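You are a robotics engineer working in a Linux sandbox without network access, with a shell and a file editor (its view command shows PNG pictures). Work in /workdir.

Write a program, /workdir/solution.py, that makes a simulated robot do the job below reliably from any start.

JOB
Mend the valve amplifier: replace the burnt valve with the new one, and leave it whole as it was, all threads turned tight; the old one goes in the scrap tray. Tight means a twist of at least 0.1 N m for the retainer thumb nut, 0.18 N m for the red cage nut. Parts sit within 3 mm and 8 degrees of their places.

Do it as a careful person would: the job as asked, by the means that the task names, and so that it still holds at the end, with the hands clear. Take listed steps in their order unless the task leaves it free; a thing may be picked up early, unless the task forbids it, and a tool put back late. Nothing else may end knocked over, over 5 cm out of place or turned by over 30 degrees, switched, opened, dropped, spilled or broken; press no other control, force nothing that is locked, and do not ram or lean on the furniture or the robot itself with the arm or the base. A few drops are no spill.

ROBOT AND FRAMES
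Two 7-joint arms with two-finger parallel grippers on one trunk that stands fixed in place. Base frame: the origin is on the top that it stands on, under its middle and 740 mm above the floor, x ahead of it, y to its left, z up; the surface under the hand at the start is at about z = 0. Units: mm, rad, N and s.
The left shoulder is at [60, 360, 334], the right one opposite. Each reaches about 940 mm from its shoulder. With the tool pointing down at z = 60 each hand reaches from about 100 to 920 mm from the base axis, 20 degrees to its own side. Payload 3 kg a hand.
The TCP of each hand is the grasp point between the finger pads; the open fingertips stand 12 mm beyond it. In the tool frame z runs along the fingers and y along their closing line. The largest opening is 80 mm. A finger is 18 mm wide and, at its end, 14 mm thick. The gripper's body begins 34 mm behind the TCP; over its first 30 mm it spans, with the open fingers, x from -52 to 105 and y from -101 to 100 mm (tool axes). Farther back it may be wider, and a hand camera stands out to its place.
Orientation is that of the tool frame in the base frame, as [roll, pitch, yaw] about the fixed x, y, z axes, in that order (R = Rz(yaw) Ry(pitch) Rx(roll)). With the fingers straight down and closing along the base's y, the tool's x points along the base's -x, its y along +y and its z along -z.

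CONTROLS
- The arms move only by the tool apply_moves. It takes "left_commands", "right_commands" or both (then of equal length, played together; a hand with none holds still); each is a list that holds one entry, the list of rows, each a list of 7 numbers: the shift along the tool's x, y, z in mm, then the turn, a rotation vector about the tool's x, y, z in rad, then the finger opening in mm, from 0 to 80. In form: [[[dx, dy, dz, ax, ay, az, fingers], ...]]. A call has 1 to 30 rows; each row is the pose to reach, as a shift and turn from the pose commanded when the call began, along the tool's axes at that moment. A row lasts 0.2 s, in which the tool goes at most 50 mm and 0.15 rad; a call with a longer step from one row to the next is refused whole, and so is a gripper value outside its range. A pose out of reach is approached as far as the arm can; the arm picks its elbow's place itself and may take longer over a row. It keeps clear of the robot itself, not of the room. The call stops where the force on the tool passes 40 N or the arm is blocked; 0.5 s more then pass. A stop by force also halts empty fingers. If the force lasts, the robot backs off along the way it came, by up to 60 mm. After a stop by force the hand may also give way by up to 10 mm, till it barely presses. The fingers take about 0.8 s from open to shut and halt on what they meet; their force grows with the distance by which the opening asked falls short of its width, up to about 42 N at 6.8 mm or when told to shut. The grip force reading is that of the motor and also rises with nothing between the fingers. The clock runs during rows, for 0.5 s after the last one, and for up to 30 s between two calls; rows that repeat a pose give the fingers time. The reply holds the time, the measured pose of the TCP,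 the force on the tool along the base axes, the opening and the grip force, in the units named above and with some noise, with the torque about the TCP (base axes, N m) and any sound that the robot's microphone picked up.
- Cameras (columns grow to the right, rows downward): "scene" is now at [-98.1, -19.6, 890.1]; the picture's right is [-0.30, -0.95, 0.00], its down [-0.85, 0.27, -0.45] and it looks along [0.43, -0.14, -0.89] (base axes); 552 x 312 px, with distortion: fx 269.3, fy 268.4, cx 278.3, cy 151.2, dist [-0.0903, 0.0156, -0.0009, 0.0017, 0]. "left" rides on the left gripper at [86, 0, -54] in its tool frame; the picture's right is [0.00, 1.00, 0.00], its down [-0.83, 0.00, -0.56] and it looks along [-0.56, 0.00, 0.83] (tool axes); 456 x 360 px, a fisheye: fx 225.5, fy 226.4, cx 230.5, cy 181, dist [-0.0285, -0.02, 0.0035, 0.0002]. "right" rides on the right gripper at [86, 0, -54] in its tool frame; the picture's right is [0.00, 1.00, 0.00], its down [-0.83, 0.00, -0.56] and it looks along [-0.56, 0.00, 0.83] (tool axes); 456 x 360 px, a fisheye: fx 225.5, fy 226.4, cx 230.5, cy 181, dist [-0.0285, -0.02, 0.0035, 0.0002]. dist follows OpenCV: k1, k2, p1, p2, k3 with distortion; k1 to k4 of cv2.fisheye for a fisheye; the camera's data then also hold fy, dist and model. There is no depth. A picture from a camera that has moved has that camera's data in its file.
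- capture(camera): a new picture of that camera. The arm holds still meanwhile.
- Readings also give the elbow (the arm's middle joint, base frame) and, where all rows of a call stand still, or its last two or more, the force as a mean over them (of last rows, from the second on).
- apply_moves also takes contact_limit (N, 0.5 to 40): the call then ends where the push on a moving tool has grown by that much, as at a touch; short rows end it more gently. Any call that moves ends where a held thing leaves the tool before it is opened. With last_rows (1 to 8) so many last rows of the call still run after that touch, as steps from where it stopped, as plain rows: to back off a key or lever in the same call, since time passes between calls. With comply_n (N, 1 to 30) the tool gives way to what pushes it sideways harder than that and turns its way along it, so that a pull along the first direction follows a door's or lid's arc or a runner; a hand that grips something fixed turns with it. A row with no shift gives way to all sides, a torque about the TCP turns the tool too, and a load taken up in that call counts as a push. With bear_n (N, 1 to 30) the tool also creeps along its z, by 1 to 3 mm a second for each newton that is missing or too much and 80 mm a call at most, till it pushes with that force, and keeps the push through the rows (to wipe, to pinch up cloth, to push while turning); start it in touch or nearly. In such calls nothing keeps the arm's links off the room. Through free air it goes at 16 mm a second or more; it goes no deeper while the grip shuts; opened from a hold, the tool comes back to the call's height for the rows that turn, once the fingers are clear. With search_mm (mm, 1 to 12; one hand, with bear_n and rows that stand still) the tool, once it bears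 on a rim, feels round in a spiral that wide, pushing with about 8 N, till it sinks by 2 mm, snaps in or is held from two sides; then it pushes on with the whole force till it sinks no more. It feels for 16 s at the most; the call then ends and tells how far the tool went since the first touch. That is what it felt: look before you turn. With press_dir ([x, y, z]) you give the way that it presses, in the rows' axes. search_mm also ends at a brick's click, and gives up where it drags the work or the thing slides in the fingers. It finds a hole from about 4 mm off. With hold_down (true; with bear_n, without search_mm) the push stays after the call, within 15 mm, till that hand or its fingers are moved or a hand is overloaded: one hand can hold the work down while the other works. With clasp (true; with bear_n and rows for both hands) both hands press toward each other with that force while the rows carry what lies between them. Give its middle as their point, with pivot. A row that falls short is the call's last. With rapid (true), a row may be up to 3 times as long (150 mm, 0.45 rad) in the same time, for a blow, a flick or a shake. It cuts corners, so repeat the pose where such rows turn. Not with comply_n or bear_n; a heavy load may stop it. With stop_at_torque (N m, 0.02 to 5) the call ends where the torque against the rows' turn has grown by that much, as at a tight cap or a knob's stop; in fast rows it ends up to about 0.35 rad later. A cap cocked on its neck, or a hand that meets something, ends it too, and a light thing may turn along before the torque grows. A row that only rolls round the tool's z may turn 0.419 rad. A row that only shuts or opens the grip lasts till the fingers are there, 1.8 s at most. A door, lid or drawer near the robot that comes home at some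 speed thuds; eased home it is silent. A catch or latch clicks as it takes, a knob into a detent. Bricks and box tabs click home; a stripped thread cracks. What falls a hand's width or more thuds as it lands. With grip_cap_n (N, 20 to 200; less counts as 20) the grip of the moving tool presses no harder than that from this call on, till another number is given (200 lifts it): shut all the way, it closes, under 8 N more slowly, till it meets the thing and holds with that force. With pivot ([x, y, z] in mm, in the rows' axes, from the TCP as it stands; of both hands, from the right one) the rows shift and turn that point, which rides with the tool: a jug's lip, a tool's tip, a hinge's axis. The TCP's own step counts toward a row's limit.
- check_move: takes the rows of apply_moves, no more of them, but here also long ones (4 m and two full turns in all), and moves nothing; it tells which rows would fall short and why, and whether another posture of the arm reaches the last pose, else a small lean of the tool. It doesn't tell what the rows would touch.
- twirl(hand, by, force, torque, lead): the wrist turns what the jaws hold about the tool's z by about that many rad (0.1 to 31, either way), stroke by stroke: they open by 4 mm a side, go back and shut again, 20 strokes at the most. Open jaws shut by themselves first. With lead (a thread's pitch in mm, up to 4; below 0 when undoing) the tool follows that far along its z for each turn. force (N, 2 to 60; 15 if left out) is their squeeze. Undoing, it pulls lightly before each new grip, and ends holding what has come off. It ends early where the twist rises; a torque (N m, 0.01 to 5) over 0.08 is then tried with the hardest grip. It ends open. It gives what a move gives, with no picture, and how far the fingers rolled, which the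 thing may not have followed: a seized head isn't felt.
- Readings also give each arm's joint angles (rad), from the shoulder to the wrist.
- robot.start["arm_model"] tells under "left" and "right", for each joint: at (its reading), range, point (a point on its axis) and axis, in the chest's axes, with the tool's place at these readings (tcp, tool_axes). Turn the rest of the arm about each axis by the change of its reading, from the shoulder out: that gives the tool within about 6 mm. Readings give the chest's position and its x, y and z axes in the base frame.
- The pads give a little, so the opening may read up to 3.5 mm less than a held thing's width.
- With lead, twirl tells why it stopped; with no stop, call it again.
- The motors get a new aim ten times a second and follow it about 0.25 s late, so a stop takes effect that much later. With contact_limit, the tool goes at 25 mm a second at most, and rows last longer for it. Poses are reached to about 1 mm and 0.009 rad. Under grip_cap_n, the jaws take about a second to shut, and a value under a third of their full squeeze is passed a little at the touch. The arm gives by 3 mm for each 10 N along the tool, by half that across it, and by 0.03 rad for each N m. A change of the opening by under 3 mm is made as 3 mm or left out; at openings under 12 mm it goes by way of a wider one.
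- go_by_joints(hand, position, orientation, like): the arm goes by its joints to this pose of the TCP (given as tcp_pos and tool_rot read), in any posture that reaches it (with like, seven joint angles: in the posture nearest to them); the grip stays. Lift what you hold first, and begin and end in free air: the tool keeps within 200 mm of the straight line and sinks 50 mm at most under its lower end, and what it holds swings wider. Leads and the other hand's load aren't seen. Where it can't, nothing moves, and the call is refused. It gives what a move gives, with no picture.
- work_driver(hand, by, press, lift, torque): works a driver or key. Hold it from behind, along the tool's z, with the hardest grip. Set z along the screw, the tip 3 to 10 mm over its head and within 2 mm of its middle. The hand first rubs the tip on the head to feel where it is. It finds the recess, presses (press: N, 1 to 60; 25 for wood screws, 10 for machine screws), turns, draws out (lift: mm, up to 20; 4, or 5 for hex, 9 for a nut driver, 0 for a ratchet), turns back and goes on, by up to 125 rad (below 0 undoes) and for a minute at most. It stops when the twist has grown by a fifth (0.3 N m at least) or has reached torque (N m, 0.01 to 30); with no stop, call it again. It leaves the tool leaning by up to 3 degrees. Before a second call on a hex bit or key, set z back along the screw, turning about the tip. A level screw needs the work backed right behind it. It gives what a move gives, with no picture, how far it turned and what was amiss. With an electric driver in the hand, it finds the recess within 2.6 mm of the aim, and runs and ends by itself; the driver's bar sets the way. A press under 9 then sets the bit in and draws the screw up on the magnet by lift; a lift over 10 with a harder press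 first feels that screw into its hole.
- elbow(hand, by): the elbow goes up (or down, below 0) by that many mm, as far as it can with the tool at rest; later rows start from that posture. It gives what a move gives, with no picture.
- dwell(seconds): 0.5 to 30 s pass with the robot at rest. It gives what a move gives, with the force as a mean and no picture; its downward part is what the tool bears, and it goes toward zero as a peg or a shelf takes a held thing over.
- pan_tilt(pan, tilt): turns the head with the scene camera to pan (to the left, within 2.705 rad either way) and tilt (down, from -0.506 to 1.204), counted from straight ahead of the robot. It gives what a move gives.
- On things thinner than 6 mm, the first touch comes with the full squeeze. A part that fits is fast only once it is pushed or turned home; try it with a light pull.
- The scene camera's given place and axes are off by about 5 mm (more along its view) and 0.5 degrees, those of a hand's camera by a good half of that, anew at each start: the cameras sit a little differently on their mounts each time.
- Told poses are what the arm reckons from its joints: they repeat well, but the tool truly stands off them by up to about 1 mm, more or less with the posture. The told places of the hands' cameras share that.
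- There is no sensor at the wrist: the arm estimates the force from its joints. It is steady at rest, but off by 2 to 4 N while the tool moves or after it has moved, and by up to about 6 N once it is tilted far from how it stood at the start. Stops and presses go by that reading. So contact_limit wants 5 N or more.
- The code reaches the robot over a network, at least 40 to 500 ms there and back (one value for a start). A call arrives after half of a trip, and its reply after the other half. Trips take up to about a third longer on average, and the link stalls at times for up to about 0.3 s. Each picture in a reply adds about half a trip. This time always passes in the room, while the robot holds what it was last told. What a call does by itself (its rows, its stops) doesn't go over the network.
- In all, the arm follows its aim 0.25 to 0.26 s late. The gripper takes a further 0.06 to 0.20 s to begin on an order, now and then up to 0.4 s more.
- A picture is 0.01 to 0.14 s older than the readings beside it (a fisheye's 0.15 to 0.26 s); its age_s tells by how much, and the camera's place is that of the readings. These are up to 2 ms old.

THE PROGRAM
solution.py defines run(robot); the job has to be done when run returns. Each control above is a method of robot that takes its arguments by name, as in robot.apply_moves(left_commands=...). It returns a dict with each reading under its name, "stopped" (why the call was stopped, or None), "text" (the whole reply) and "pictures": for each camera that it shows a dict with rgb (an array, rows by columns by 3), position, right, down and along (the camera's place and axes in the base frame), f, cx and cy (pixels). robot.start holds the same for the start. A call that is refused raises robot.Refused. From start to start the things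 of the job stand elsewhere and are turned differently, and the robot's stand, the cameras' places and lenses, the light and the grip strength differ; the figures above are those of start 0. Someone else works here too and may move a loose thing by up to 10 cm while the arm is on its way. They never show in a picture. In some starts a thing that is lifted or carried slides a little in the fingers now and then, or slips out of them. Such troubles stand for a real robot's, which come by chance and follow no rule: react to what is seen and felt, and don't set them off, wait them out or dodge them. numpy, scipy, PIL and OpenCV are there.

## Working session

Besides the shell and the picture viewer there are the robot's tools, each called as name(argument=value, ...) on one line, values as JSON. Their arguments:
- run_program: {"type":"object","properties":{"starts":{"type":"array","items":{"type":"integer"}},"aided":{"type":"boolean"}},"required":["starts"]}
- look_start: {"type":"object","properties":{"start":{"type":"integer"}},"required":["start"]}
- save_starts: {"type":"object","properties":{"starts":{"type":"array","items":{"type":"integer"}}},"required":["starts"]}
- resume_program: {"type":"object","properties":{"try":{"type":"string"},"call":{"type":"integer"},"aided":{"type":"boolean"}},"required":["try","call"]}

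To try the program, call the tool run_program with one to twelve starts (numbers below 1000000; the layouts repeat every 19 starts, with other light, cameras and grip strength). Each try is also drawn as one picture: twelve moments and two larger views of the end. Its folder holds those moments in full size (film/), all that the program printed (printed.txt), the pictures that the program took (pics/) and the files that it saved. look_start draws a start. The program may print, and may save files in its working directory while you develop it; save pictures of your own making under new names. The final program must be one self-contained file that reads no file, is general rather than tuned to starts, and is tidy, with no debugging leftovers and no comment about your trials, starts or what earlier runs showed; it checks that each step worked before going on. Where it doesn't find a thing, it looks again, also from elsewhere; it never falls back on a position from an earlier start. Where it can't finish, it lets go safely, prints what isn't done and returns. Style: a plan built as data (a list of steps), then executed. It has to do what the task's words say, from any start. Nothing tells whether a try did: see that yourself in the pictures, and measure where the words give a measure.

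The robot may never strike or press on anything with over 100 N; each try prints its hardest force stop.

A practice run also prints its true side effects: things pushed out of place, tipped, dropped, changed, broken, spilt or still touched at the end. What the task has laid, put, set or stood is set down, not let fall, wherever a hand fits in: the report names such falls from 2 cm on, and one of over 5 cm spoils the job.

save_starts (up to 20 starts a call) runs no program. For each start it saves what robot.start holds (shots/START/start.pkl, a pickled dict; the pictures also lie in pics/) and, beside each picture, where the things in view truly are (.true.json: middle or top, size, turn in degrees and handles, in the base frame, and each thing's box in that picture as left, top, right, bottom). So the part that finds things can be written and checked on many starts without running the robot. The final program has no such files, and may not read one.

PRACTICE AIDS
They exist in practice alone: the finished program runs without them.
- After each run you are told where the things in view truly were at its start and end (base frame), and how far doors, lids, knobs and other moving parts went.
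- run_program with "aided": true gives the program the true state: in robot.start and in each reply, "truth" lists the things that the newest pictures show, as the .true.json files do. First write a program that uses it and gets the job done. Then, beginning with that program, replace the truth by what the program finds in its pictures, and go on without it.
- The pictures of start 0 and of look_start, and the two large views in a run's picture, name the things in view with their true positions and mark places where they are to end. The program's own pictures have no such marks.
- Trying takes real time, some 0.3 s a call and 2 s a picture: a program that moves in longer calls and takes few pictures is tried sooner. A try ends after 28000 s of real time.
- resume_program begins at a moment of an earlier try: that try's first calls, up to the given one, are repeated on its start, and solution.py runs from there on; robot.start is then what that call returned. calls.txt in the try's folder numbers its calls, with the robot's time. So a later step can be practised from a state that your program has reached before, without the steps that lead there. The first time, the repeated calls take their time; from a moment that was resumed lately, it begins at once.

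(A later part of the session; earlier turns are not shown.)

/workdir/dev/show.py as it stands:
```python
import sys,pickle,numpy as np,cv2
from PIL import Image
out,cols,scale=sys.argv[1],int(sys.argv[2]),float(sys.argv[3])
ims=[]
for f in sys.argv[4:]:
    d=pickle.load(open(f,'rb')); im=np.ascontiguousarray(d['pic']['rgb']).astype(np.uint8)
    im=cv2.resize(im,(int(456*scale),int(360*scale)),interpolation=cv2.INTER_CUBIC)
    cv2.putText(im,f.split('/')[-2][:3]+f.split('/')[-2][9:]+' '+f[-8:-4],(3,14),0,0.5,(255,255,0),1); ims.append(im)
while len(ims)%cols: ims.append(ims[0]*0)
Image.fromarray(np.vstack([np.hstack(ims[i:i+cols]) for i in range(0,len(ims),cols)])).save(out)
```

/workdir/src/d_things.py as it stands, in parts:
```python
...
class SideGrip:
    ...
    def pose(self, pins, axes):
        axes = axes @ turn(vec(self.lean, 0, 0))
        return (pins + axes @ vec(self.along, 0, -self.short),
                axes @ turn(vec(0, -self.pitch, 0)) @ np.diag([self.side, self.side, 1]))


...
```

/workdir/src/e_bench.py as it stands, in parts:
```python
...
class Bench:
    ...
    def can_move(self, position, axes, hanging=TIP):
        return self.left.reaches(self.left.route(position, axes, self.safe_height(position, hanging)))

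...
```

```bash
cd /workdir && cat > dev/lg.sh <<'EOF'
#!/bin/bash
# lg.sh run from to : compact log between call numbers
awk -v a=$2 -v b=$3 '{ if ($1 ~ /^[0-9]+$/) n=$1+0; if (n>=a && n<=b) print }' /workdir/runs/$1/log.txt | grep -v "^      TRUE" | sed -e 's/np.float64//; s/\.move\.travel/.mv/; s/overlook/ov/; s/fit_new_valve/fnv/; s/scrap_burnt_valve/sbv/; s/locate_valve/lv/; s/valve_guesses/vg/; s/can_move.reaches CHECK left hand would fall short/CHK/; s/STOP stopped in /STOP /; s/(left hand): //; s/the force on the tool changed by as much as was asked.*/touch/; s/; the commanded pose.*//; s/{.contact_limit.: \([0-9]*\)}/CL\1/; s/{.grip_cap_n.: \([0-9]*\)}/cap\1/; s/{.stop_at_torque.: 0.75}//; s/, / /g; s/ tilt 0 / /' | cut -c1-${4:-170}
EOF
chmod +x dev/lg.sh; grep -h TEXT runs/014_start0/log.txt | cut -c1-330; grep -n "Mishap" -B3 runs/014_start0/log.txt | grep -v TRUE | cut -c1-200; a=$(grep -m1 scrap_burnt runs/014_start0/log.txt | cut -d' ' -f1); b=$(grep -m1 put_back runs/014_start0/log.txt | cut -d' ' -f1); dev/lg.sh 014_start0 $a $b
```

```text
      TEXT right joints allow a turn about the tool's z of: [3.84, -3.84]
      TEXT left joints allow a turn about the tool's z of: [4.363, -1.222]
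      TEXT left joints allow a turn about the tool's z of: [2.967, -3.142] | stopped in row 11 (left hand): the force on the tool changed by as much as was asked; the commanded pose now lies on the row's line, as far along as the tool got
      TEXT left joints allow a turn about the tool's z of: [3.84, -2.443] | heard: pop
      TEXT left hand out of reach, approached as far as the arm can: row 11 (row 11: the arm is stretched; short by 20.0 mm and 0.0 rad) | left joints allow a turn about the tool's z of: [3.491, -2.269]
      TEXT 
      TEXT left joints allow a turn about the tool's z of: [4.712, -2.269] | the left tool went since the first touch: [-1.9, -0.2, -11.5] | stopped in row 3 (left hand): it sank and bears again, or is held from two sides; the commanded pose is now the measured one
      TEXT left joints allow a turn about the tool's z of: [4.712, -2.269] | heard: snap
      TEXT left joints allow a turn about the tool's z of: [2.269, -3.665] | heard: thud | stopped in row 6 (left hand): the held thing left the tool; the commanded pose is now the measured one
      TEXT left joints allow a turn about the tool's z of: [2.967, -4.014] | stopped in row 4 (left hand): the held thing left the tool; the commanded pose is now the measured one
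      TEXT left joints allow a turn about the tool's z of: [3.316, -2.793] | the left wrist leant on something, up to 15 N
414-355 t767 put_back.take.lift L [632.1, 325.3, 37.5] yaw -90 tilt 0 F [-0.5, 1.8, -1.6] Tz -0.19 w 35.3 25.5   
415-356 t769 put_back.lower_onto.move.travel L [632.9, 324.3, 196.4] yaw -90 tilt 0 F [0.7, 2.5, -0.2] Tz -0.06 w 10.8 0.1  STOP stopped in row 6 (left hand): the held thing left the tool; the command
416-      TEXT left joints allow a turn about the tool's z of: [2.269, -3.665] | heard: thud | stopped in row 6 (left hand): the held thing left the tool; the commanded pose is now the measured one
417:## Mishap: the left hand lost what it held.
--
432-368 t788 put_back.take.lift L [633.1, 324.9, 37.6] yaw -83 tilt 0 F [1.2, 1.1, -1.8] Tz -0.05 w 35.3 27.2   
433-369 t790 put_back.lower_onto.move.travel L [633.9, 325.6, 147.2] yaw -83 tilt 0 F [0.5, 1.4, -0.5] Tz -0.03 w 17.1 0.1  STOP stopped in row 4 (left hand): the held thing left the tool; the command
434-      TEXT left joints allow a turn about the tool's z of: [2.967, -4.014] | stopped in row 4 (left hand): the held thing left the tool; the commanded pose is now the measured one
435:## Mishap: the left hand lost what it held.
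257 t556 sbv.mv L [304.0 -150.2 175.9] yaw -52 F [1.0 2.4 1.3] Tz 0.17 w 42.0 0.0   
258 t558 sbv.close_on.settle L [304.0 -151.0 176.3] yaw -52 F [0.4 2.4 -0.5] Tz 0.1 w 42.0 0.1   
259 t560 sbv.close_on.settle L [304.1 -151.1 174.5] yaw -52 F [0.1 3.8 1.1] Tz 0.22 w 42.0 0.1   
260 t561 sbv.close_on.settle L [304.5 -151.9 175.1] yaw -52 F [0.1 2.7 2.5] Tz 0.14 w 42.0 0.0   
261 t565 sbv.close_on.feel L [304.5 -151.8 121.9] yaw -52 F [0.4 1.7 1.6] Tz 0.2 w 42.0 0.1 CL8  
262 t567 sbv.close_on.grip.fingers L [303.4 -152.6 121.9] yaw -52 F [-1.9 -0.7 0.7] Tz 0.13 w 28.0 41.9 cap200  
263 t569 sbv.lift L [304.7 -151.5 157.1] yaw -52 F [2.5 2.4 -0.8] Tz -0.12 w 28.0 42.1   HEARD pop
      TEXT left joints allow a turn about the tool's z of: [3.84 -2.443] | heard: pop
265 t573 sbv.locate_tray.ov.mv L [335.4 117.0 305.6] yaw -42 tilt 15 F [-0.8 4.1 -0.2] Tz 0.2 w 27.6 42.0   
266 sbv.locate_tray.ov PIC left [285.0 164.0 380.0]
   > find_tray [283.7 163.9 4.0]
268 t581 sbv.lay_down.mv L [297.9 175.5 96.0] yaw 40 tilt 54 F [-0.1 2.0 -0.7] Tz 0.11 w 27.6 41.9   
269 t586 sbv.lay_down.feel L [297.7 175.3 48.2] yaw 40 tilt 54 F [0.7 3.5 3.1] Tz 0.26 w 27.6 42.0 CL6 STOP row 20 touch
270 t587 sbv.lay_down.release.fingers L [297.6 175.3 48.2] yaw 40 tilt 54 F [0.6 3.7 1.1] Tz 0.23 w 43.8 0.0   
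271 t589 sbv.lay_down.release.back_off L [319.9 193.6 69.0] yaw 40 tilt 54 F [0.3 1.7 -0.9] Tz -0.11 w 43.8 0.0   
272 t591 sbv.lay_down L [318.1 193.2 299.8] yaw 40 tilt 54 F [0.5 4.2 -0.5] Tz 0.07 w 43.8 0.0   
274 t598 sbv.lv.ov.mv L [335.5 118.1 155.3] yaw -41 tilt 15 F [-1.2 3.1 2.1] Tz 0.36 w 43.8 0.1   
275 sbv.lv.ov PIC left [284.0 164.0 230.0]
   > match_outline ([289.2 167.5 15.0] 41.0 (0.37))
   > OVERRIDE [289.2 167.5 15.0] [285.0 165.0 15.0] 0.37
276 fnv.pick_up.lv.vg.ov.CHK: row 12 13 (row 12: the arm would meet the robot's body; short by 4.0 mm and 0.628 rad; another posture of the arm reaches the last 
278 t606 fnv.pick_up.lv.vg.ov.mv L [262.7 -282.9 323.9] yaw 173 tilt 14 F [1.1 1.1 -0.4] Tz -0.13 w 43.8 0.0   
279 t608 fnv.pick_up.lv.vg.ov.mv L [259.2 -301.4 323.3] yaw 167 tilt 15 F [-0.8 2.9 -0.6] Tz -0.08 w 43.8 0.1   
280 fnv.pick_up.lv.vg.ov PIC left [327.0 -317.0 398.0]
   > match_outline ([383.8 -319.5 15.0] 287.2 (0.44))
282 t614 fnv.pick_up.lv.ov.mv L [345.7 -263.2 154.7] yaw 126 tilt 15 F [1.8 1.8 0.0] Tz -0.06 w 43.8 0.0   
283 fnv.pick_up.lv.ov PIC left [386.0 -319.0 229.0]
   > match_outline ([382.9 -318.2 15.0] 285.5 (0.51))
   > first_reached (76 (60 -1 0 0 0.0))
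285 t620 fnv.pick_up.approach_valve.mv L [386.0 -330.1 182.5] yaw -89 tilt 1 F [0.9 1.6 0.2] Tz 0.04 w 35.7 0.0   
286 t623 fnv.pick_up.approach_valve.mv L [390.1 -336.1 48.1] yaw -75 tilt 3 F [-0.7 0.3 1.3] Tz 0.12 w 35.7 0.1   
287 t625 fnv.pick_up.close_on.settle L [390.0 -336.4 48.3] yaw -75 tilt 3 F [-0.9 1.7 1.6] Tz 0.09 w 35.7 0.0   
288 t626 fnv.pick_up.close_on.settle L [388.8 -336.0 50.7] yaw -75 tilt 3 F [0.3 1.5 -0.2] Tz 0.28 w 35.7 0.0   
289 t628 fnv.pick_up.close_on.settle L [387.5 -336.6 50.2] yaw -75 tilt 3 F [1.2 3.3 -0.1] Tz 0.1 w 35.7 0.0   
290 t631 fnv.pick_up.close_on.feel L [387.8 -334.5 14.2] yaw -75 tilt 3 F [0.0 1.1 1.3] Tz 0.17 w 35.7 0.2 CL8  
291 t633 fnv.pick_up.close_on.grip.fingers L [387.6 -334.7 14.4] yaw -75 tilt 3 F [0.4 0.2 1.3] Tz 0.12 w 26.9 24.7 cap30  
292 t635 fnv.pick_up.lift L [387.2 -334.8 44.0] yaw -75 tilt 3 F [0.7 2.0 -1.6] Tz -0.07 w 26.9 24.8   
293 t638 fnv.pick_up.mv L [385.3 -333.6 336.8] yaw -75 tilt 2 F [0.4 2.3 0.7] Tz 0.05 w 26.9 24.6   
      TEXT left hand out of reach approached as far as the arm can: row 11 (row 11: the arm is stretched; short by 20.0 mm and 0.0 rad) | left joints allow a turn about t
294 t640 fnv.pick_up.mv L [385.3 -333.7 336.8] yaw -75 tilt 2 F [-0.3 2.4 0.5] Tz 0.09 w 26.9 25.0   
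295 t645 fnv.pick_up.swing_to L [450.2 90.2 459.6] yaw -90 tilt 90 F [1.8 0.4 -2.5] Tz -0.62 w 26.9 25.0   
      TEXT 
296 t646 fnv.pick_up.fingers R [299.4 -598.9 399.7] yaw 0 F [0.2 0.3 1.1] Tz -0.03 w 52.1 0.1   
297 t650 fnv.pick_up.swing_to R [449.4 -60.0 421.9] yaw 90 tilt 90 F [1.9 -0.9 -1.8] Tz 0.14 w 52.1 0.0   
298 t652 fnv.pick_up.settle L [449.7 -0.1 460.4] yaw -90 tilt 90 F [1.2 1.8 -2.2] Tz -0.67 w 26.9 24.8   
299 t654 fnv.pick_up.settle L [450.0 -0.1 460.0] yaw -90 tilt 90 F [3.4 2.0 -0.7] Tz -0.89 w 26.9 25.2   
300 t655 fnv.pick_up.hold_base.settle R [451.2 -31.8 422.0] yaw 90 tilt 90 F [2.1 -0.8 -1.0] Tz 0.07 w 52.1 0.0   
301 t657 fnv.pick_up.hold_base.settle R [449.4 -32.7 422.0] yaw 90 tilt 90 F [1.7 -0.9 -2.0] Tz 0.0 w 52.1 0.1   
302 t659 fnv.pick_up.hold_base.settle R [450.2 -31.4 421.8] yaw 90 tilt 90 F [1.5 -1.4 -1.1] Tz 0.17 w 52.1 0.1   
303 t661 fnv.pick_up.hold_base.feel R [450.1 -4.5 422.3] yaw 90 tilt 90 F [1.7 -1.0 -2.2] Tz 0.01 w 52.1 0.0 CL8  
304 t663 fnv.pick_up.hold_base.grip.fingers R [449.8 -4.4 422.2] yaw 90 tilt 90 F [1.0 -0.9 -2.0] Tz -0.01 w 30.8 25.3 cap30  
305 t665 fnv.pick_up.fingers L [450.1 -0.0 460.1] yaw -90 tilt 90 F [2.2 1.1 -0.6] Tz -0.74 w 44.1 0.2   
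306 t666 fnv.pick_up.back_off L [449.9 39.6 459.8] yaw -90 tilt 90 F [1.3 1.7 -2.2] Tz -0.58 w 44.1 0.1   
307 t667 fnv.pick_up L [449.3 89.9 460.2] yaw -90 tilt 90 F [0.6 -1.4 -1.5] Tz -0.53 w 44.1 0.0   
308 t670 fnv.pick_up.swing_to L [449.8 149.8 530.2] yaw 180 F [-0.7 1.4 -0.1] Tz -0.14 w 44.1 0.1   
309 t674 fnv.pick_up.take_from_top.travel L [450.3 -0.1 502.8] yaw -180 F [0.6 1.3 1.0] Tz 0.2 w 40.9 0.1   
310 t675 fnv.pick_up.take_from_top.close_on.settle L [450.2 -0.1 502.5] yaw -180 F [0.5 2.6 1.2] Tz 0.14 w 40.9 0.1   
311 t677 fnv.pick_up.take_from_top.close_on.settle L [450.5 0.1 503.4] yaw -180 F [1.4 2.0 0.3] Tz 0.03 w 40.9 0.1   
312 t678 fnv.pick_up.take_from_top.close_on.settle L [450.7 -0.2 502.7] yaw -180 F [0.9 2.1 0.6] Tz 0.11 w 40.9 0.1   
313 t681 fnv.pick_up.take_from_top.close_on.feel L [449.4 0.1 469.5] yaw -180 F [-1.9 1.3 0.5] Tz 0.16 w 40.9 0.0 CL8  
314 t683 fnv.pick_up.take_from_top.close_on.grip.fingers L [449.7 -0.1 468.9] yaw -180 F [-2.2 1.3 0.5] Tz 0.06 w 26.9 42.0 cap200  
315 t684 fnv.pick_up.take_from_top.fingers R [449.9 -4.2 422.2] yaw 90 tilt 90 F [0.8 -0.5 -2.2] Tz -0.13 w 51.8 0.0   
316 t686 fnv.pick_up.take_from_top.back_off R [450.1 -49.0 422.3] yaw 90 tilt 90 F [2.8 -0.5 -1.6] Tz 0.08 w 51.8 0.1   
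317 fnv.turn_mark.mark_seen_by_left PIC left [537.0 1.0 523.0]
   > find_mark 20
318 t688 fnv.turn_mark.roll_to L [449.8 0.5 469.3] yaw -110 F [0.5 1.4 -0.7] Tz 0.06 w 26.9 42.1   
319 t689 fnv.turn_mark.hold_base.settle R [450.2 -32.0 422.4] yaw 90 tilt 90 F [2.1 -1.4 -0.4] Tz 0.13 w 51.8 0.0   
320 t691 fnv.turn_mark.hold_base.feel R [449.9 -4.5 422.4] yaw 90 tilt 90 F [2.4 -1.1 -0.9] Tz 0.13 w 51.8 0.1 CL8  
321 t694 fnv.turn_mark.hold_base.grip.fingers R [450.5 -4.4 422.0] yaw 90 tilt 90 F [3.2 -1.3 -1.1] Tz 0.13 w 30.8 25.0 cap30  
322 t695 fnv.turn_mark.fingers L [449.6 0.1 468.8] yaw -110 F [-0.6 0.5 -0.3] Tz 0.15 w 41.6 0.0   
323 t696 fnv.turn_mark.back_off L [449.4 0.4 503.1] yaw -110 F [0.7 1.9 -0.6] Tz -0.13 w 41.6 0.1   
324 t699 fnv.turn_mark.take_from_top.travel L [449.2 0.2 502.8] yaw -142 F [0.1 1.0 0.3] Tz -0.06 w 41.6 0.1   
325 t701 fnv.turn_mark.take_from_top.close_on.settle L [449.3 0.2 502.8] yaw -142 F [0.3 1.8 1.4] Tz 0.11 w 41.6 0.1   
326 t702 fnv.turn_mark.take_from_top.close_on.settle L [450.0 -0.2 502.9] yaw -142 F [-0.8 1.9 1.4] Tz 0.13 w 41.6 0.1   
327 t705 fnv.turn_mark.take_from_top.close_on.feel L [449.9 -0.2 469.1] yaw -142 F [0.7 0.7 -1.2] Tz 0.21 w 41.6 0.1 CL8  
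328 t707 fnv.turn_mark.take_from_top.close_on.grip.fingers L [449.6 -0.1 469.2] yaw -142 F [-0.4 0.7 -1.2] Tz 0.23 w 28.0 42.2 cap200  
329 t708 fnv.turn_mark.take_from_top.fingers R [449.4 -4.2 422.3] yaw 90 tilt 90 F [2.0 -1.5 -1.2] Tz -0.08 w 51.8 0.1   
330 t710 fnv.turn_mark.take_from_top.back_off R [449.3 -49.2 422.7] yaw 90 tilt 90 F [1.5 -1.0 -0.7] Tz 0.08 w 51.8 0.0   
331 fnv.turn_mark.mark_seen_by_left PIC left [518.0 54.0 524.0]
   > find_mark 82
332 t712 fnv.rest_right R [449.6 -130.5 421.8] yaw 90 tilt 90 F [2.6 -1.3 -2.1] Tz 0.09 w 51.8 0.1   
333 t716 fnv.rest_right.swing_to R [299.6 -600.2 400.2] yaw 0 F [0.5 0.9 -0.4] Tz 0.01 w 51.8 0.0   
334 t722 fnv.lower_onto.mv L [305.0 -151.6 229.2] yaw -44 F [0.2 1.3 -0.1] Tz 0.12 w 28.0 41.9   
335 t723 fnv.lower_onto.settle L [304.8 -151.3 229.4] yaw -44 F [-0.1 3.1 1.9] Tz 0.06 w 28.0 42.2   
336 t725 fnv.lower_onto.settle L [304.2 -152.3 229.3] yaw -44 F [-0.2 1.8 0.9] Tz 0.11 w 28.0 41.9   
337 t726 fnv.lower_onto.settle L [304.5 -151.2 229.0] yaw -44 F [-0.2 1.5 1.0] Tz 0.09 w 28.0 42.3   
338 t731 fnv.lower_onto.feel L [303.8 -151.4 142.6] yaw -44 F [0.0 0.4 -0.8] Tz 0.21 w 28.0 42.0 CL8  
339 t732 fnv.lower_onto.settle L [304.2 -151.7 142.2] yaw -44 F [0.3 2.4 1.4] Tz 0.22 w 28.0 42.4   
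340 t734 fnv.lower_onto.settle L [304.0 -151.5 143.0] yaw -44 F [0.6 2.5 2.3] Tz 0.12 w 28.0 41.9   
341 t736 fnv.lower_onto.settle L [304.8 -151.9 143.0] yaw -44 F [-0.7 1.2 2.0] Tz 0.15 w 28.0 42.2   
342 t738 fnv.lower_onto.feel L [305.0 -152.1 134.3] yaw -44 F [1.3 1.9 2.1] Tz 0.07 w 28.0 41.7 CL8 STOP row 7 touch
343 t742 fnv.lower_onto L [303.7 -152.9 122.9] yaw -44 F [1.1 2.0 3.3] Tz 0.16 w 28.0 41.6 {'bear_n': 10 'search_mm': 4} STOP row 3 it sank and bears again or is held fro
      TEXT left joints allow a turn about the tool's z of: [4.712 -2.269] | the left tool went since the first touch: [-1.9 -0.2 -11.5] | stopped in row 3 it sank and bea
344 t745 fnv L [303.5 -153.0 121.6] yaw -44 F [-4.3 12.2 26.4] Tz 0.06 w 28.0 42.3 {'bear_n': 30}  HEARD snap
      TEXT left joints allow a turn about the tool's z of: [4.712 -2.269] | heard: snap
345 t747 fnv.release.fingers L [302.8 -152.2 121.5] yaw -44 tilt 1 F [0.2 2.2 -0.9] Tz 0.02 w 42.0 0.0   
346 t749 fnv.release.back_off L [304.2 -153.2 164.8] yaw -44 tilt 1 F [0.9 2.1 0.9] Tz -0.18 w 42.0 0.0   
348 t756 put_back.take.locate.ov.mv L [633.0 255.6 75.2] yaw -89 tilt 15 F [-0.2 2.6 1.4] Tz 0.28 w 42.0 0.1   
```

```bash
cd /workdir && grep -n "leant" -B2 runs/014_start*/log.txt | grep -v TRUE | cut -c1-220; echo; dev/lg.sh 014_start0 346 420 200 | grep -v "settle"
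```

```text
runs/014_start0/log.txt-722-   > match_outline ([581.8, 462.7, 109.0], -0.6, np.float64(0.69))
runs/014_start0/log.txt-723-620 t1302 put_back.take.locate.overlook.move.travel L [645.0, 461.4, 277.8] yaw -0 tilt 15 F [-0.7, 3.3, -0.4] Tz 0.34 w 72.1 0.1   
runs/014_start0/log.txt:724:      TEXT left joints allow a turn about the tool's z of: [3.316, -2.793] | the left wrist leant on something, up to 15 N

346 t749 fnv.release.back_off L [304.2 -153.2 164.8] yaw -44 tilt 1 F [0.9 2.1 0.9] Tz -0.18 w 42.0 0.0   
348 t756 put_back.take.locate.ov.mv L [633.0 255.6 75.2] yaw -89 tilt 15 F [-0.2 2.6 1.4] Tz 0.28 w 42.0 0.1   
349 put_back.take.locate.ov PIC left [633.0 325.0 150.0]
   > match_outline ([631.9 324.5 3.0] -89.3 (0.7))
350 t760 put_back.take.mv L [632.1 325.0 23.0] yaw -90 F [-0.5 2.2 0.8] Tz 0.12 w 47.9 0.2   
351 put_back.take PIC left [632.0 411.0 78.0]
   > match_outline ([631.9 325.1 3.0] -90.0 (0.67))
353 t763 put_back.take.close_on.feel L [631.8 324.9 12.6] yaw -90 F [1.4 1.8 0.3] Tz 0.28 w 47.9 0.0 CL8  
354 t765 put_back.take.close_on.grip.fingers L [631.9 324.9 12.9] yaw -90 F [1.1 2.3 1.2] Tz 0.25 w 35.3 25.1 cap30  
355 t767 put_back.take.lift L [632.1 325.3 37.5] yaw -90 F [-0.5 1.8 -1.6] Tz -0.19 w 35.3 25.5   
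356 t769 put_back.lower_onto.mv L [632.9 324.3 196.4] yaw -90 F [0.7 2.5 -0.2] Tz -0.06 w 10.8 0.1  STOP row 6 the held thing left the tool
      TEXT left joints allow a turn about the tool's z of: [2.269 -3.665] | heard: thud | stopped in row 6 the held thing left the tool
## Mishap: the left hand lost what it held.
357 t771 free_hands.fingers L [633.0 324.3 196.6] yaw -90 F [0.9 2.4 -0.5] Tz -0.06 w 22.4 0.0   
358 t772 free_hands.back_off L [632.3 324.0 226.5] yaw -90 F [2.1 2.0 0.4] Tz -0.16 w 22.4 0.0   
360 t776 put_back.take.locate.ov.mv L [633.5 255.1 87.9] yaw -89 tilt 15 F [-0.1 2.0 1.1] Tz 0.18 w 22.4 0.0   
361 put_back.take.locate.ov PIC left [634.0 325.0 162.0]
   > match_outline ([633.6 324.8 3.0] -82.8 (0.69))
362 t780 put_back.take.mv L [633.3 324.4 23.0] yaw -83 F [0.1 2.5 0.9] Tz 0.14 w 48.3 0.0   
363 put_back.take PIC left [623.0 410.0 78.0]
   > match_outline ([633.6 325.4 3.0] -81.9 (0.67))
366 t785 put_back.take.close_on.feel L [633.7 325.1 13.1] yaw -83 F [-0.6 1.3 0.9] Tz 0.04 w 48.3 0.1 CL8  
367 t786 put_back.take.close_on.grip.fingers L [633.7 325.1 13.2] yaw -83 F [-0.4 1.2 0.9] Tz 0.06 w 35.3 26.8 cap30  
368 t788 put_back.take.lift L [633.1 324.9 37.6] yaw -83 F [1.2 1.1 -1.8] Tz -0.05 w 35.3 27.2   
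369 t790 put_back.lower_onto.mv L [633.9 325.6 147.2] yaw -83 F [0.5 1.4 -0.5] Tz -0.03 w 17.1 0.1  STOP row 4 the held thing left the tool
      TEXT left joints allow a turn about the tool's z of: [2.967 -4.014] | stopped in row 4 the held thing left the tool
## Mishap: the left hand lost what it held.
370 t791 free_hands.fingers L [633.9 325.5 146.7] yaw -83 F [-0.1 2.5 -0.5] Tz 0.03 w 29.0 0.1   
371 t793 free_hands.back_off L [633.8 325.6 176.9] yaw -83 F [0.6 2.2 -1.0] Tz -0.09 w 29.0 0.1   
373 t796 put_back.take.locate.ov.mv L [642.4 256.7 87.7] yaw -83 tilt 15 F [0.0 2.9 0.9] Tz 0.25 w 29.0 0.0   
374 put_back.take.locate.ov PIC left [634.0 326.0 163.0]
   > match_outline ([630.8 325.3 3.0] -82.5 (0.69))
375 t800 put_back.take.mv L [630.8 324.8 23.4] yaw -82 F [-1.3 1.1 0.2] Tz 0.04 w 47.9 0.1   
376 put_back.take PIC left [619.0 411.0 78.0]
   > match_outline ([631.0 325.8 3.0] -81.9 (0.66))
380 t807 put_back.take.close_on.feel L [631.1 324.7 13.1] yaw -82 F [0.5 2.5 0.5] Tz 0.15 w 47.9 0.0 CL8  
381 t808 put_back.take.close_on.grip.fingers L [631.0 324.5 12.9] yaw -83 F [0.9 3.3 0.4] Tz 0.18 w 35.3 27.7 cap30  
382 t810 put_back.take.lift L [630.8 324.8 38.0] yaw -83 F [-0.9 1.8 1.0] Tz 0.0 w 35.3 28.2   
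383 t817 put_back.lower_onto.mv L [304.4 -152.7 216.7] yaw -90 F [-0.3 3.7 0.9] Tz -0.01 w 35.3 27.8   
384 t818 put_back.lower_onto.mv L [304.4 -152.9 191.9] yaw -90 F [1.6 2.1 0.4] Tz 0.15 w 35.3 28.1   
388 t825 put_back.lower_onto.feel L [304.5 -152.4 166.8] yaw -90 F [0.6 2.2 -0.5] Tz 0.24 w 35.3 27.8 CL8  
391 t830 put_back.lower_onto.feel L [304.3 -152.2 160.8] yaw -90 F [1.0 2.2 0.3] Tz 0.07 w 35.3 27.8 CL8 STOP row 6 touch
392 t835 put_back.lower_onto L [302.9 -152.5 147.0] yaw -91 F [-1.1 0.4 1.2] Tz 0.22 w 35.3 28.2 {'bear_n': 7 'search_mm': 4} STOP row 3 it sank and bears again or is held from two sides
393 t836 put_back.release.fingers L [302.9 -152.5 146.9] yaw -91 F [-0.8 -0.1 0.3] Tz 0.24 w 48.6 0.0   
394 t838 put_back.release.back_off L [302.7 -152.4 197.1] yaw -91 F [2.6 1.4 -0.5] Tz -0.06 w 48.6 0.0   
396 t844 do_up.start_thread.take.locate.ov.mv L [504.1 255.2 60.4] yaw -90 tilt 15 F [1.2 2.4 1.8] Tz 0.26 w 48.6 0.1   
397 do_up.start_thread.take.locate.ov PIC left [505.0 325.0 135.0]
   > sightings ('outer thumb nut' [[504.1 324.3 13.5]])
398 t849 do_up.start_thread.take.mv L [504.5 324.6 33.8] yaw -30 F [0.9 1.9 1.7] Tz 0.13 w 28.3 0.0   
399 do_up.start_thread.take PIC left [430.0 368.0 88.0]
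   > sightings ('outer thumb nut' [[503.0 324.2 13.5]])
402 t855 do_up.start_thread.take.close_on.feel L [504.4 324.0 18.1] yaw -30 F [0.5 2.1 1.5] Tz 0.15 w 28.3 0.1 CL8  
403 t856 do_up.start_thread.take.close_on.grip.fingers L [504.3 324.1 18.3] yaw -30 F [0.6 2.4 1.9] Tz 0.15 w 16.8 42.7 cap200  
404 t858 do_up.start_thread.take.lift L [503.9 324.0 42.6] yaw -30 F [-1.0 0.6 0.6] Tz -0.03 w 16.8 41.7   
405 t864 do_up.start_thread.lower_onto.mv L [303.9 -182.7 180.0] yaw 28 F [-0.5 1.9 1.1] Tz 0.18 w 16.8 41.6   
408 t868 do_up.start_thread.lower_onto.feel L [304.7 -182.8 178.5] yaw 28 F [1.5 0.8 -0.2] Tz 0.16 w 16.8 42.0 CL8  
410 t872 do_up.start_thread.lower_onto.feel L [304.4 -182.9 165.2] yaw 28 F [-1.2 1.9 -0.4] Tz -0.02 w 16.8 42.0 CL8 STOP row 8 touch
411 t889 do_up.start_thread.lower_onto L [302.1 -182.6 159.1] yaw 29 F [1.7 1.6 -0.3] Tz 0.12 w 16.8 42.1 {'bear_n': 6 'search_mm': 4} STOP row 3 it sank and bears again or is held from two sides
412 t890 do_up.start_thread.release.fingers L [302.0 -182.5 159.0] yaw 29 F [0.5 2.8 -0.8] Tz 0.15 w 27.6 0.2   
413 t891 do_up.start_thread.release.back_off L [302.3 -182.2 184.2] yaw 29 F [1.2 2.1 2.1] Tz 0.02 w 27.6 0.1   
415 t896 do_up.grip_on_thread.centre_on.ov.mv L [353.5 -231.1 219.5] yaw -45 tilt 15 F [-1.0 2.1 2.1] Tz 0.1 w 27.6 0.1   
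416 do_up.grip_on_thread.centre_on.ov PIC left [305.0 -182.0 295.0]
   > sightings ('outer thumb nut' [])
417 do_up.grip_on_thread.centre_on.search.ov.CHK: row 11 12 (row 11: the arm would meet the robot's body; short by 1.0 mm and 0.471 rad; another posture of the arm reaches the last 
419 t904 do_up.grip_on_thread.centre_on.search.ov.mv L [236.7 -169.4 285.4] yaw 169 tilt 15 F [1.1 1.4 -0.5] Tz -0.07 w 27.6 0.1   
420 do_up.grip_on_thread.centre_on.search.ov PIC left [305.0 -182.0 360.0]
   > sightings ('outer thumb nut' [[302.3 -183.2 154.0]])
```

```bash
cd /workdir && a=$(grep -m1 fit_new runs/014_start1/log.txt | cut -d' ' -f1); dev/lg.sh 014_start1 $a $((a+26)) 200 | grep -v settle; echo ======; a=$(grep -m1 fit_new runs/014_start9/log.txt | cut -d' ' -f1); dev/lg.sh 014_start9 $a $((a+48)) 200 | grep -v settle;  echo ======; grep -n "Mishap: the left" -B8 -A12 runs/014_start3/log.txt | cut -c1-330
```

```text
267 t547 fnv.pick_up.lv.vg.ov.mv L [303.1 -180.9 324.1] yaw -66 tilt 15 F [-0.7 -1.2 1.3] Tz 0.0 w 44.1 0.0   
268 fnv.pick_up.lv.vg.ov PIC left [275.0 -118.0 399.0]
   > match_outline ([227.8 -115.2 15.0] 197.8 (0.37))
   > OVERRIDE [227.8 -115.2 15.0] [226.0 -117.0 15.0] 0.37
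270 t551 fnv.pick_up.lv.ov.mv L [248.6 -181.9 154.1] yaw -71 tilt 15 F [-1.1 -0.2 1.2] Tz 0.07 w 44.1 0.1   
271 fnv.pick_up.lv.ov PIC left [226.0 -117.0 229.0]
   > match_outline ([226.3 -115.5 15.0] 197.3 (0.4))
   > first_reached (0 None)
   > first_reached (48 (23 1 0 -15 19.5))
   > ways_out [[69.7 -6.3 0.0] [-43.0 -13.4 0.0] [-66.8 -20.8 0.0]]
273 t557 fnv.pick_up.draw_out.approach_valve.mv L [246.7 -118.2 49.4] yaw 18 tilt 15 F [-0.4 -2.1 1.6] Tz 0.1 w 39.9 0.0   
277 t564 fnv.pick_up.draw_out.feel L [245.4 -115.1 34.9] yaw 18 tilt 15 F [-0.5 -1.2 1.1] Tz 0.31 w 39.9 0.0 CL8  
278 t566 fnv.pick_up.draw_out.fingers L [245.9 -116.4 39.0] yaw 18 tilt 15 F [-1.2 -0.4 8.6] Tz -0.05 w 21.7 11.0 cap20  
279 t567 fnv.pick_up.draw_out L [246.8 -119.0 43.4] yaw 17 tilt 15 F [-1.8 -0.9 4.6] Tz -0.01 w 0.0 7.4  STOP row 1 the held thing left the tool
      TEXT left joints allow a turn about the tool's z of: [5.934 -1.047] | stopped in row 1 the held thing left the tool
## Mishap: stopped in row 1 the held thing left the tool
280 t568 free_hands.fingers L [246.5 -117.5 42.7] yaw 17 tilt 15 F [-0.1 -0.6 2.3] Tz -0.08 w 12.2 0.6   
281 t570 free_hands.back_off L [247.4 -125.4 71.2] yaw 17 tilt 15 F [-1.8 -0.4 0.0] Tz -0.01 w 12.2 0.1   
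283 t575 fnv.pick_up.lv.ov.mv L [248.5 -178.7 154.6] yaw -71 tilt 15 F [-1.0 -0.5 1.7] Tz 0.22 w 12.2 0.0   
284 fnv.pick_up.lv.ov PIC left [226.0 -114.0 229.0]
   > match_outline ([225.8 -113.9 15.0] 197.6 (0.45))
   > first_reached (0 None)
   > first_reached (48 (23 1 0 -15 19.5))
   > ways_out [[-42.9 -13.6 0.0] [40.0 -20.7 0.0] [-66.7 -21.2 0.0]]
286 t581 fnv.pick_up.draw_out.approach_valve.mv L [245.0 -116.1 49.9] yaw 18 tilt 15 F [-0.2 0.0 1.2] Tz 0.17 w 39.9 0.0   
290 t587 fnv.pick_up.draw_out.feel L [245.4 -112.9 34.9] yaw 18 tilt 15 F [-1.5 0.2 0.9] Tz 0.01 w 39.9 0.0 CL8  
291 t589 fnv.pick_up.draw_out.fingers L [245.6 -113.6 36.9] yaw 18 tilt 15 F [-0.3 -0.1 6.6] Tz 0.11 w 25.8 19.8 cap20  
292 t591 fnv.pick_up.draw_out L [245.7 -116.2 43.8] yaw 18 tilt 15 F [-0.4 -0.2 5.4] Tz 0.01 w 0.0 33.4  STOP row 1 the held thing left the tool
## Mishap: stopped in row 1 the held thing left the tool
293 t593 free_hands.fingers L [245.6 -116.2 43.8] yaw 18 tilt 15 F [-1.2 -1.1 -0.3] Tz 0.1 w 12.2 0.1   
======
263 fnv.pick_up.lv.vg.ov.CHK: row 11 12 13 (row 11: the arm would meet the robot's body; short by 5.0 mm and 0.803 rad; another posture of the arm reaches the l
265 t511 fnv.pick_up.lv.vg.ov.mv L [272.1 -156.2 325.0] yaw -170 tilt 11 F [0.7 -2.0 0.2] Tz 0.22 w 43.9 0.0   
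266 t513 fnv.pick_up.lv.vg.ov.mv L [253.7 -206.5 325.2] yaw 169 tilt 15 F [1.0 -0.9 -1.7] Tz -0.2 w 43.9 0.0   
267 fnv.pick_up.lv.vg.ov PIC left [321.0 -220.0 400.0]
   > match_outline ([374.9 -180.6 15.0] 70.8 (0.32))
   > OVERRIDE [374.9 -180.6 15.0] [374.0 -184.0 15.0] 0.32
269 t517 fnv.pick_up.lv.ov.mv L [329.3 -131.3 154.8] yaw 130 tilt 15 F [0.2 -1.3 -0.1] Tz 0.08 w 43.9 0.1   
270 fnv.pick_up.lv.ov PIC left [373.0 -185.0 230.0]
   > match_outline ([373.2 -186.0 15.0] 252.3 (0.46))
   > first_reached (0 None)
   > first_reached (20 (23 -1 30 -8 19.5))
   > ways_out [[3.8 -44.8 0.0] [2.1 -24.9 0.0] [-2.1 24.9 0.0]]
272 t524 fnv.pick_up.draw_out.approach_valve.mv L [380.3 -178.0 75.1] yaw -110 tilt 33 F [0.2 0.4 1.7] Tz 0.33 w 39.9 0.0   
273 t526 fnv.pick_up.draw_out.approach_valve.mv L [380.0 -177.7 48.2] yaw -110 tilt 33 F [0.4 0.8 2.1] Tz 0.35 w 39.9 0.0   
276 t530 fnv.pick_up.draw_out.feel L [381.7 -168.9 35.5] yaw -110 tilt 33 F [-0.7 1.4 2.0] Tz -0.11 w 39.9 0.1 CL8  
277 t532 fnv.pick_up.draw_out.fingers L [381.8 -168.7 35.2] yaw -110 tilt 33 F [-0.7 1.4 2.0] Tz -0.11 w 27.7 20.4 cap20  
278 t532 fnv.pick_up.draw_out L [381.5 -168.8 36.0] yaw -110 tilt 33 F [-0.7 1.1 2.1] Tz -0.18 w 27.7 21.2   
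279 t536 fnv.pick_up.draw_out.feel L [384.9 -213.4 36.0] yaw -110 tilt 33 F [-0.1 0.6 1.8] Tz 0.09 w 27.7 20.5 CL10  
280 t536 fnv.pick_up.draw_out L [385.0 -213.6 35.1] yaw -110 tilt 33 F [-0.6 0.2 3.4] Tz 0.03 w 27.7 21.1   
281 t537 fnv.pick_up.draw_out.release.fingers L [385.0 -213.6 34.1] yaw -110 tilt 33 F [-0.4 0.0 1.7] Tz 0.16 w 39.9 0.1   
282 t538 fnv.pick_up.draw_out.release.back_off L [383.5 -229.0 59.5] yaw -110 tilt 33 F [-1.5 0.7 0.9] Tz -0.15 w 39.9 0.1   
284 t545 fnv.pick_up.lv.ov.mv L [333.3 -175.8 178.7] yaw 128 tilt 15 F [0.2 -1.1 -0.8] Tz 0.02 w 39.9 0.0   
285 t546 fnv.pick_up.lv.ov.mv L [333.6 -175.7 154.7] yaw 128 tilt 15 F [1.1 -1.7 0.0] Tz 0.03 w 39.9 0.1   
286 fnv.pick_up.lv.ov PIC left [376.0 -230.0 230.0]
   > match_outline ([376.7 -231.9 15.0] 251.9 (0.47))
   > first_reached (28 (65 -1 0 0 0.0))
288 t552 fnv.pick_up.approach_valve.mv L [369.8 -254.5 49.4] yaw -108 tilt 2 F [0.2 0.6 0.7] Tz 0.01 w 35.6 0.0   
292 t560 fnv.pick_up.close_on.feel L [370.0 -252.6 13.0] yaw -108 tilt 2 F [-0.2 0.0 0.5] Tz 0.1 w 35.6 0.0 CL8  
293 t561 fnv.pick_up.close_on.grip.fingers L [370.1 -252.7 13.3] yaw -108 tilt 2 F [0.1 0.4 0.7] Tz 0.03 w 27.1 27.1 cap30  
294 t562 fnv.pick_up.lift L [369.8 -252.8 44.1] yaw -108 tilt 2 F [0.6 0.3 -0.3] Tz -0.17 w 27.1 27.4   
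295 t569 fnv.pick_up.mv L [448.6 151.1 469.1] yaw -90 F [0.8 -0.3 -0.4] Tz -0.21 w 27.1 27.3   
296 fnv.pick_up.swing_to go_by_joints REFUSED it found no way there; nothing moved
## Mishap: it found no way there; nothing moved.
297 t576 free_hands.lay_flat.travel L [370.1 -253.2 53.7] yaw -108 tilt 2 F [0.2 -1.4 0.4] Tz -0.07 w 27.1 26.2   
298 t580 free_hands.lay_flat.feel L [370.0 -253.5 13.4] yaw -108 tilt 2 F [-0.8 -0.1 2.2] Tz 0.04 w 27.1 27.4 CL8  
299 t581 free_hands.lay_flat.fingers L [370.1 -253.5 12.9] yaw -108 tilt 2 F [-0.1 0.4 5.2] Tz 0.1 w 36.0 0.6   
300 t582 free_hands.lay_flat.back_off L [369.0 -254.0 52.2] yaw -108 tilt 2 F [1.2 0.0 0.0] Tz -0.07 w 36.0 0.0   
302 t588 fnv.pick_up.lv.ov.mv L [334.4 -176.8 154.6] yaw 128 tilt 15 F [1.6 -0.7 -0.3] Tz 0.0 w 36.0 0.1   
303 fnv.pick_up.lv.ov PIC left [377.0 -232.0 230.0]
   > match_outline ([378.6 -229.9 15.0] 252.7 (0.47))
   > first_reached (26 (65 -1 0 0 0.0))
305 t594 fnv.pick_up.approach_valve.mv L [371.6 -251.8 49.2] yaw -107 tilt 2 F [0.3 -0.6 1.0] Tz 0.11 w 36.0 0.0   
309 t601 fnv.pick_up.close_on.feel L [372.2 -250.9 13.7] yaw -107 tilt 2 F [0.1 -0.1 0.5] Tz 0.09 w 36.0 0.1 CL8  
310 t602 fnv.pick_up.close_on.grip.fingers L [372.3 -250.9 13.8] yaw -107 tilt 2 F [0.3 -0.1 0.6] Tz 0.1 w 27.1 27.1 cap30  
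311 t604 fnv.pick_up.lift L [372.7 -251.5 43.9] yaw -107 tilt 2 F [0.6 -1.1 0.4] Tz -0.18 w 27.1 27.0   
======
435-370 t787 put_back.take.close_on.settle L [635.9, 318.2, 23.4] yaw 90 tilt 0 F [-0.5, 0.3, -0.6] Tz -0.02 w 48.3 0.0   
436-371 t788 put_back.take.close_on.settle L [636.1, 318.3, 23.1] yaw 90 tilt 0 F [-0.1, 0.5, -0.1] Tz -0.04 w 48.3 0.1   
437-372 t790 put_back.take.close_on.settle L [635.3, 318.4, 22.8] yaw 90 tilt 0 F [0.1, 1.5, -0.6] Tz -0.07 w 48.3 0.0   
438-373 t791 put_back.take.close_on.feel L [635.2, 319.2, 12.9] yaw 90 tilt 0 F [0.6, 0.4, 0.0] Tz -0.02 w 48.3 0.1 {'contact_limit': 8}  
439-374 t794 put_back.take.close_on.grip.fingers L [635.1, 319.2, 12.9] yaw 90 tilt 0 F [0.7, 0.4, 0.1] Tz -0.02 w 35.4 24.5 {'grip_cap_n': 30}  
440-375 t796 put_back.take.lift L [634.9, 318.9, 37.5] yaw 90 tilt 0 F [0.3, 0.0, -2.3] Tz -0.17 w 35.4 24.9   
441-376 t802 put_back.lower_onto.move.travel L [360.8, -66.9, 316.0] yaw -58 tilt 1 F [1.8, -0.1, -0.5] Tz -0.22 w 23.1 0.1  STOP stopped in row 29 (left hand): the held thing left the tool; the commanded pose is now the measured one HEARD thud
442-      TEXT left joints allow a turn about the tool's z of: [3.491, -2.094] | heard: thud | stopped in row 29 (left hand): the held thing left the tool; the commanded pose is now the measured one
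443:## Mishap: the left hand lost what it held.
444-377 t803 free_hands.fingers L [360.8, -67.0, 315.9] yaw -58 tilt 1 F [1.7, 0.0, -0.7] Tz -0.23 w 35.0 0.1   
445-378 t805 free_hands.back_off L [361.0, -67.1, 346.0] yaw -58 tilt 1 F [0.4, 0.3, -1.0] Tz -0.2 w 35.0 0.0   
446-380 t809 put_back.take.locate.overlook.move.travel L [409.4, -116.5, 147.4] yaw -45 tilt 15 F [-0.1, 2.5, -0.7] Tz 0.06 w 35.0 0.0   
447-381 put_back.take.locate.overlook PIC left [361.0, -68.0, 223.0]
448-      TRUE [('retainer', [354.0, -78.0, 57.0], 119, 0), ('cage', [573.0, 459.0, 55.0], -2, 0), ('new valve', [303.0, -153.0, 96.0], -72, 0), ('red cage nut', [445.0, 321.0, 9.0], 158, 0), ('burnt valve', [345.0, 176.0, 19.0], -69, 91), ('amplifier', [348.0, -90.0, 87.0], -90, 0), ('leaflet', [586.0, -97.0, 133.0], -99, 0), (
449-   > match_outline ([356.1, -82.7, 3.0], -81.5, np.float64(0.13))
450-383 t813 put_back.take.locate.search.overlook.move.travel L [400.6, -123.4, 228.7] yaw -55 tilt 15 F [-1.0, 2.1, -1.5] Tz -0.15 w 35.0 0.1   
451-384 put_back.take.locate.search.overlook PIC left [361.0, -68.0, 304.0]
452-      TRUE [('retainer', [354.0, -78.0, 57.0], 119, 0), ('cage', [573.0, 459.0, 55.0], -2, 0), ('new valve', [303.0, -153.0, 96.0], -72, 0), ('nut', [565.0, 321.0, 7.0], -69, 0), ('nut', [504.0, 321.0, 7.0], 158, 0), ('red cage nut', [445.0, 321.0, 9.0], 158, 0), ('burnt valve', [345.0, 176.0, 19.0], -69, 91), ('amplifier', 
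453-   > match_outline ([274.2, -210.0, 3.0], -117.8, np.float64(0.33))
454-386 t816 put_back.take.locate.search.overlook.move.travel L [409.5, 14.4, 228.5] yaw -45 tilt 15 F [-0.8, 0.6, -0.5] Tz -0.34 w 35.0 0.0   
455-387 put_back.take.locate.search.overlook PIC left [360.0, 62.0, 303.0]
```

```bash
cd /workdir && dev/lg.sh 014_start0 606 622 200; cat dev/e9.py; grep -h "first_reached\|swing_to" runs/014_start{3,12}/log.txt | cut -c1-140; python3 dev/show.py dev/o.png 3 1 runs/014_start1/c0271.pkl runs/014_start9/c0270.pkl $(grep -m1 "fit_new_valve.pick_up.locate_valve.overlook PIC" runs/014_start12/log.txt | awk '{printf "runs/014_start12/c%04d.pkl",$1}') runs/014_start3/c0381.pkl runs/014_start0/c0621.pkl runs/014_start0/c0275.pkl
```

```text
606 square_up.search.ov PIC left [303.0 -281.0 330.0]
   > sightings ('outer thumb nut' [[301.1 -183.0 149.0] [301.4 -121.0 149.0]])
   > sightings ('outer thumb nut' [[301.1 -183.0 149.0]])
   > sightings ('outer thumb nut' [[301.4 -121.0 149.0]])
607 put_back.take.locate.ov.CHK: row 10 11 (row 10: joint 7 at its end (1 is at the shoulder); short by 45.0 mm and 2.897 rad; another posture of the arm reaches th
609 t1283 put_back.take.locate.ov.mv L [606.8 374.2 278.9] yaw -52 tilt 14 F [1.2 2.4 -0.1] Tz 0.33 w 27.6 0.1   
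610 t1284 put_back.take.locate.ov.mv L [624.5 403.8 278.3] yaw -45 tilt 15 F [1.0 3.5 -0.3] Tz 0.27 w 27.6 0.1   
611 put_back.take.locate.ov PIC left [576.0 453.0 353.0]
   > match_outline ([576.8 462.4 109.0] -0.4 (0.6))
612 t1290 put_back.take.mv L [576.2 463.3 128.5] yaw -0 F [0.5 1.0 1.0] Tz 0.2 w 72.1 0.0   
613 put_back.take PIC left [490.0 464.0 183.0]
   > match_outline ([582.2 462.6 109.0] -0.7 (0.68))
615 t1294 put_back.take.locate.ov.mv L [645.1 462.2 278.6] yaw -1 tilt 15 F [-0.2 3.3 0.0] Tz 0.25 w 72.1 0.1   
616 put_back.take.locate.ov PIC left [576.0 463.0 354.0]
   > match_outline ([576.6 462.3 109.0] -0.5 (0.54))
617 t1298 put_back.take.mv L [575.7 462.6 128.8] yaw -0 F [-0.4 0.6 -1.1] Tz 0.21 w 72.1 0.0   
618 put_back.take PIC left [490.0 463.0 183.0]
   > match_outline ([581.8 462.7 109.0] -0.6 (0.69))
620 t1302 put_back.take.locate.ov.mv L [645.0 461.4 277.8] yaw -0 tilt 15 F [-0.7 3.3 -0.4] Tz 0.34 w 72.1 0.1   
      TEXT left joints allow a turn about the tool's z of: [3.316 -2.793] | the left wrist leant on something up to 15 N
621 put_back.take.locate.ov PIC left [576.0 463.0 353.0]
   > match_outline ([576.5 462.7 109.0] -0.7 (0.55))
622 t1306 put_back.take.mv L [575.3 463.1 128.0] yaw -1 F [0.5 -0.6 -0.5] Tz 0.21 w 72.1 0.0   
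def brief(r): return {k:v for k,v in r.items() if not k.startswith(('left_','right_','chest','head','truth','pictures','arm_'))}
def chk(h,robot,position,axes):
    poses=h.plot([(level(h.aim,max(h.aim[2],position[2])),None),(level(position,max(h.aim[2],position[2])),axes),(position,axes)],45)
    poses=poses[::-3][::-1]
    rows=[[*(h.aim_axes.T@(p-h.aim)),*rotvec(h.aim_axes.T@a),80] for p,a in poses]
    r=robot.check_move(**{h.side+'_commands':[[[float(v) for v in row] for row in rows]]})
    return r
def run(robot):
    f=open('log.txt','w')
    L=Hand(robot,'left'); R=Hand(robot,'right')
    R.travel(vec(300,-600,400),pointing_down(0),400); print(R.pos,R.read('joint angles'),file=f)
    L.go(vec(400,250,380),pointing_down(0))
    print(brief(chk(L,robot,vec(450,100,100),pointing_down(0))),file=f)
    print(brief(chk(L,robot,vec(450,-500,15),pointing_down(0))),file=f)
    print(brief(chk(L,robot,vec(230,350,15),pointing_down(0))),file=f)
    for T in (vec(265,389,50),vec(232,230,50),vec(283,161,50),vec(227,199,50),vec(406,313,50)):
        for az in (15,30,45,60,75,90):
            ax=pointing_down(rad(az))@turn(vec(0,rad(55),0))
            r=chk(L,robot,T+25*heading(rad(az)),ax); print(T,az,r['text'][:330].replace('\n',' '),file=f)
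    for x in (-1,1):
        for pitch in (0,30,-30):
            ax=np.array([(0,0,x),(-x,0,0),(0,-1,0)],float).T@turn(vec(0,rad(pitch),0))
            L.go(vec(410,150,420),pointing_down(rad(-90)))
            like=[0.44,-0.3,0.04,2.6,1.91,1.23,-2.35 if x<0 else 0.79]
            try:
                t0=L.reply['t']
                L.reply=robot.go_by_joints(hand='left',position=[410,100,413],orientation=Rotation.from_matrix(ax).as_euler('xyz').tolist(),like=like); L.resync()
                print(x,pitch,L.reply['t']-t0,L.pos,L.read('joint angles'),L.reply['stopped'],file=f)
                L.play([[*(L.aim_axes.T@vec(0,-k*25,0)),0,0,0,80] for k in (1,2,3,4)]); print('  in',L.pos,L.read('joint angles'),L.reply['stopped'],file=f)
                L.play([[*(L.aim_axes.T@vec(0,k*25,0)),0,0,0,80] for k in (1,2,3,4)])
                L.reply=robot.go_by_joints(hand='left',position=[410,150,480],orientation=Rotation.from_matrix(pointing_down(rad(-180))).as_euler('xyz').tolist(),like=[0.54,-0.3,0,2.2,0,1.2,-2.6]); L.resync()
                print('  up',L.reply['t']-t0,L.pos,L.read('joint angles'),L.reply['stopped'],math.degrees(L.yaw),file=f)
            except robot.Refused as e: print('refused',x,pitch,e,file=f)
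    L.go(vec(410,150,450),pointing_down(0)); L.go(vec(500,-400,450)); print('far',L.pos,L.aim,L.reply['stopped'],L.reply['text'][-300:],file=f)
    L.go(L.aim+[0,100,0]); print('back',L.pos,L.aim,L.reply['stopped'],file=f)
    f.close()
306 fit_new_valve.pick_up.outer.first_reached.reaches CHECK left hand would fall short: row 3 (row 3: joint 1 at its end (1 is at the should
   > first_reached (22, (55, 1, -15, 8, np.float64(5.4)))
316 t670 fit_new_valve.pick_up.swing_to L [450.1, 95.3, 455.0] yaw 90 tilt 90 F [3.3, -1.0, -4.2] Tz -0.01 w 27.2 22.8   
318 t676 fit_new_valve.pick_up.swing_to R [450.3, -59.8, 422.1] yaw 90 tilt 90 F [0.4, -0.3, 0.4] Tz 0.49 w 52.0 0.1   
329 t699 fit_new_valve.pick_up.swing_to L [449.9, 149.7, 530.0] yaw -180 tilt 0 F [0.9, -0.4, -0.2] Tz -0.16 w 44.2 0.1   
353 t742 fit_new_valve.rest_right.swing_to R [299.7, -599.6, 399.5] yaw 0 tilt 0 F [1.5, 1.7, -2.0] Tz 0.05 w 52.0 0.0   
   > first_reached (0, None)
   > first_reached (12, (23, 1, -15, -22, 15.0))
   > first_reached (24, (55, 1, 0, -8, np.float64(3.8)))
294 t566 fit_new_valve.pick_up.swing_to L [450.0, 93.6, 454.8] yaw 90 tilt 90 F [1.7, -0.7, 2.1] Tz 0.14 w 27.4 26.8   
296 t571 fit_new_valve.pick_up.swing_to R [450.0, -59.5, 422.3] yaw 90 tilt 90 F [-1.2, -1.9, -3.5] Tz 0.01 w 52.0 0.1   
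307 t591 fit_new_valve.pick_up.swing_to L [449.9, 150.1, 530.0] yaw 180 tilt 0 F [1.0, -1.4, 0.0] Tz 0.0 w 44.3 0.0   
332 t627 fit_new_valve.rest_right.swing_to R [299.7, -600.2, 399.5] yaw 0 tilt 0 F [-1.4, -1.9, -1.2] Tz 0.15 w 51.9 0.2   
```

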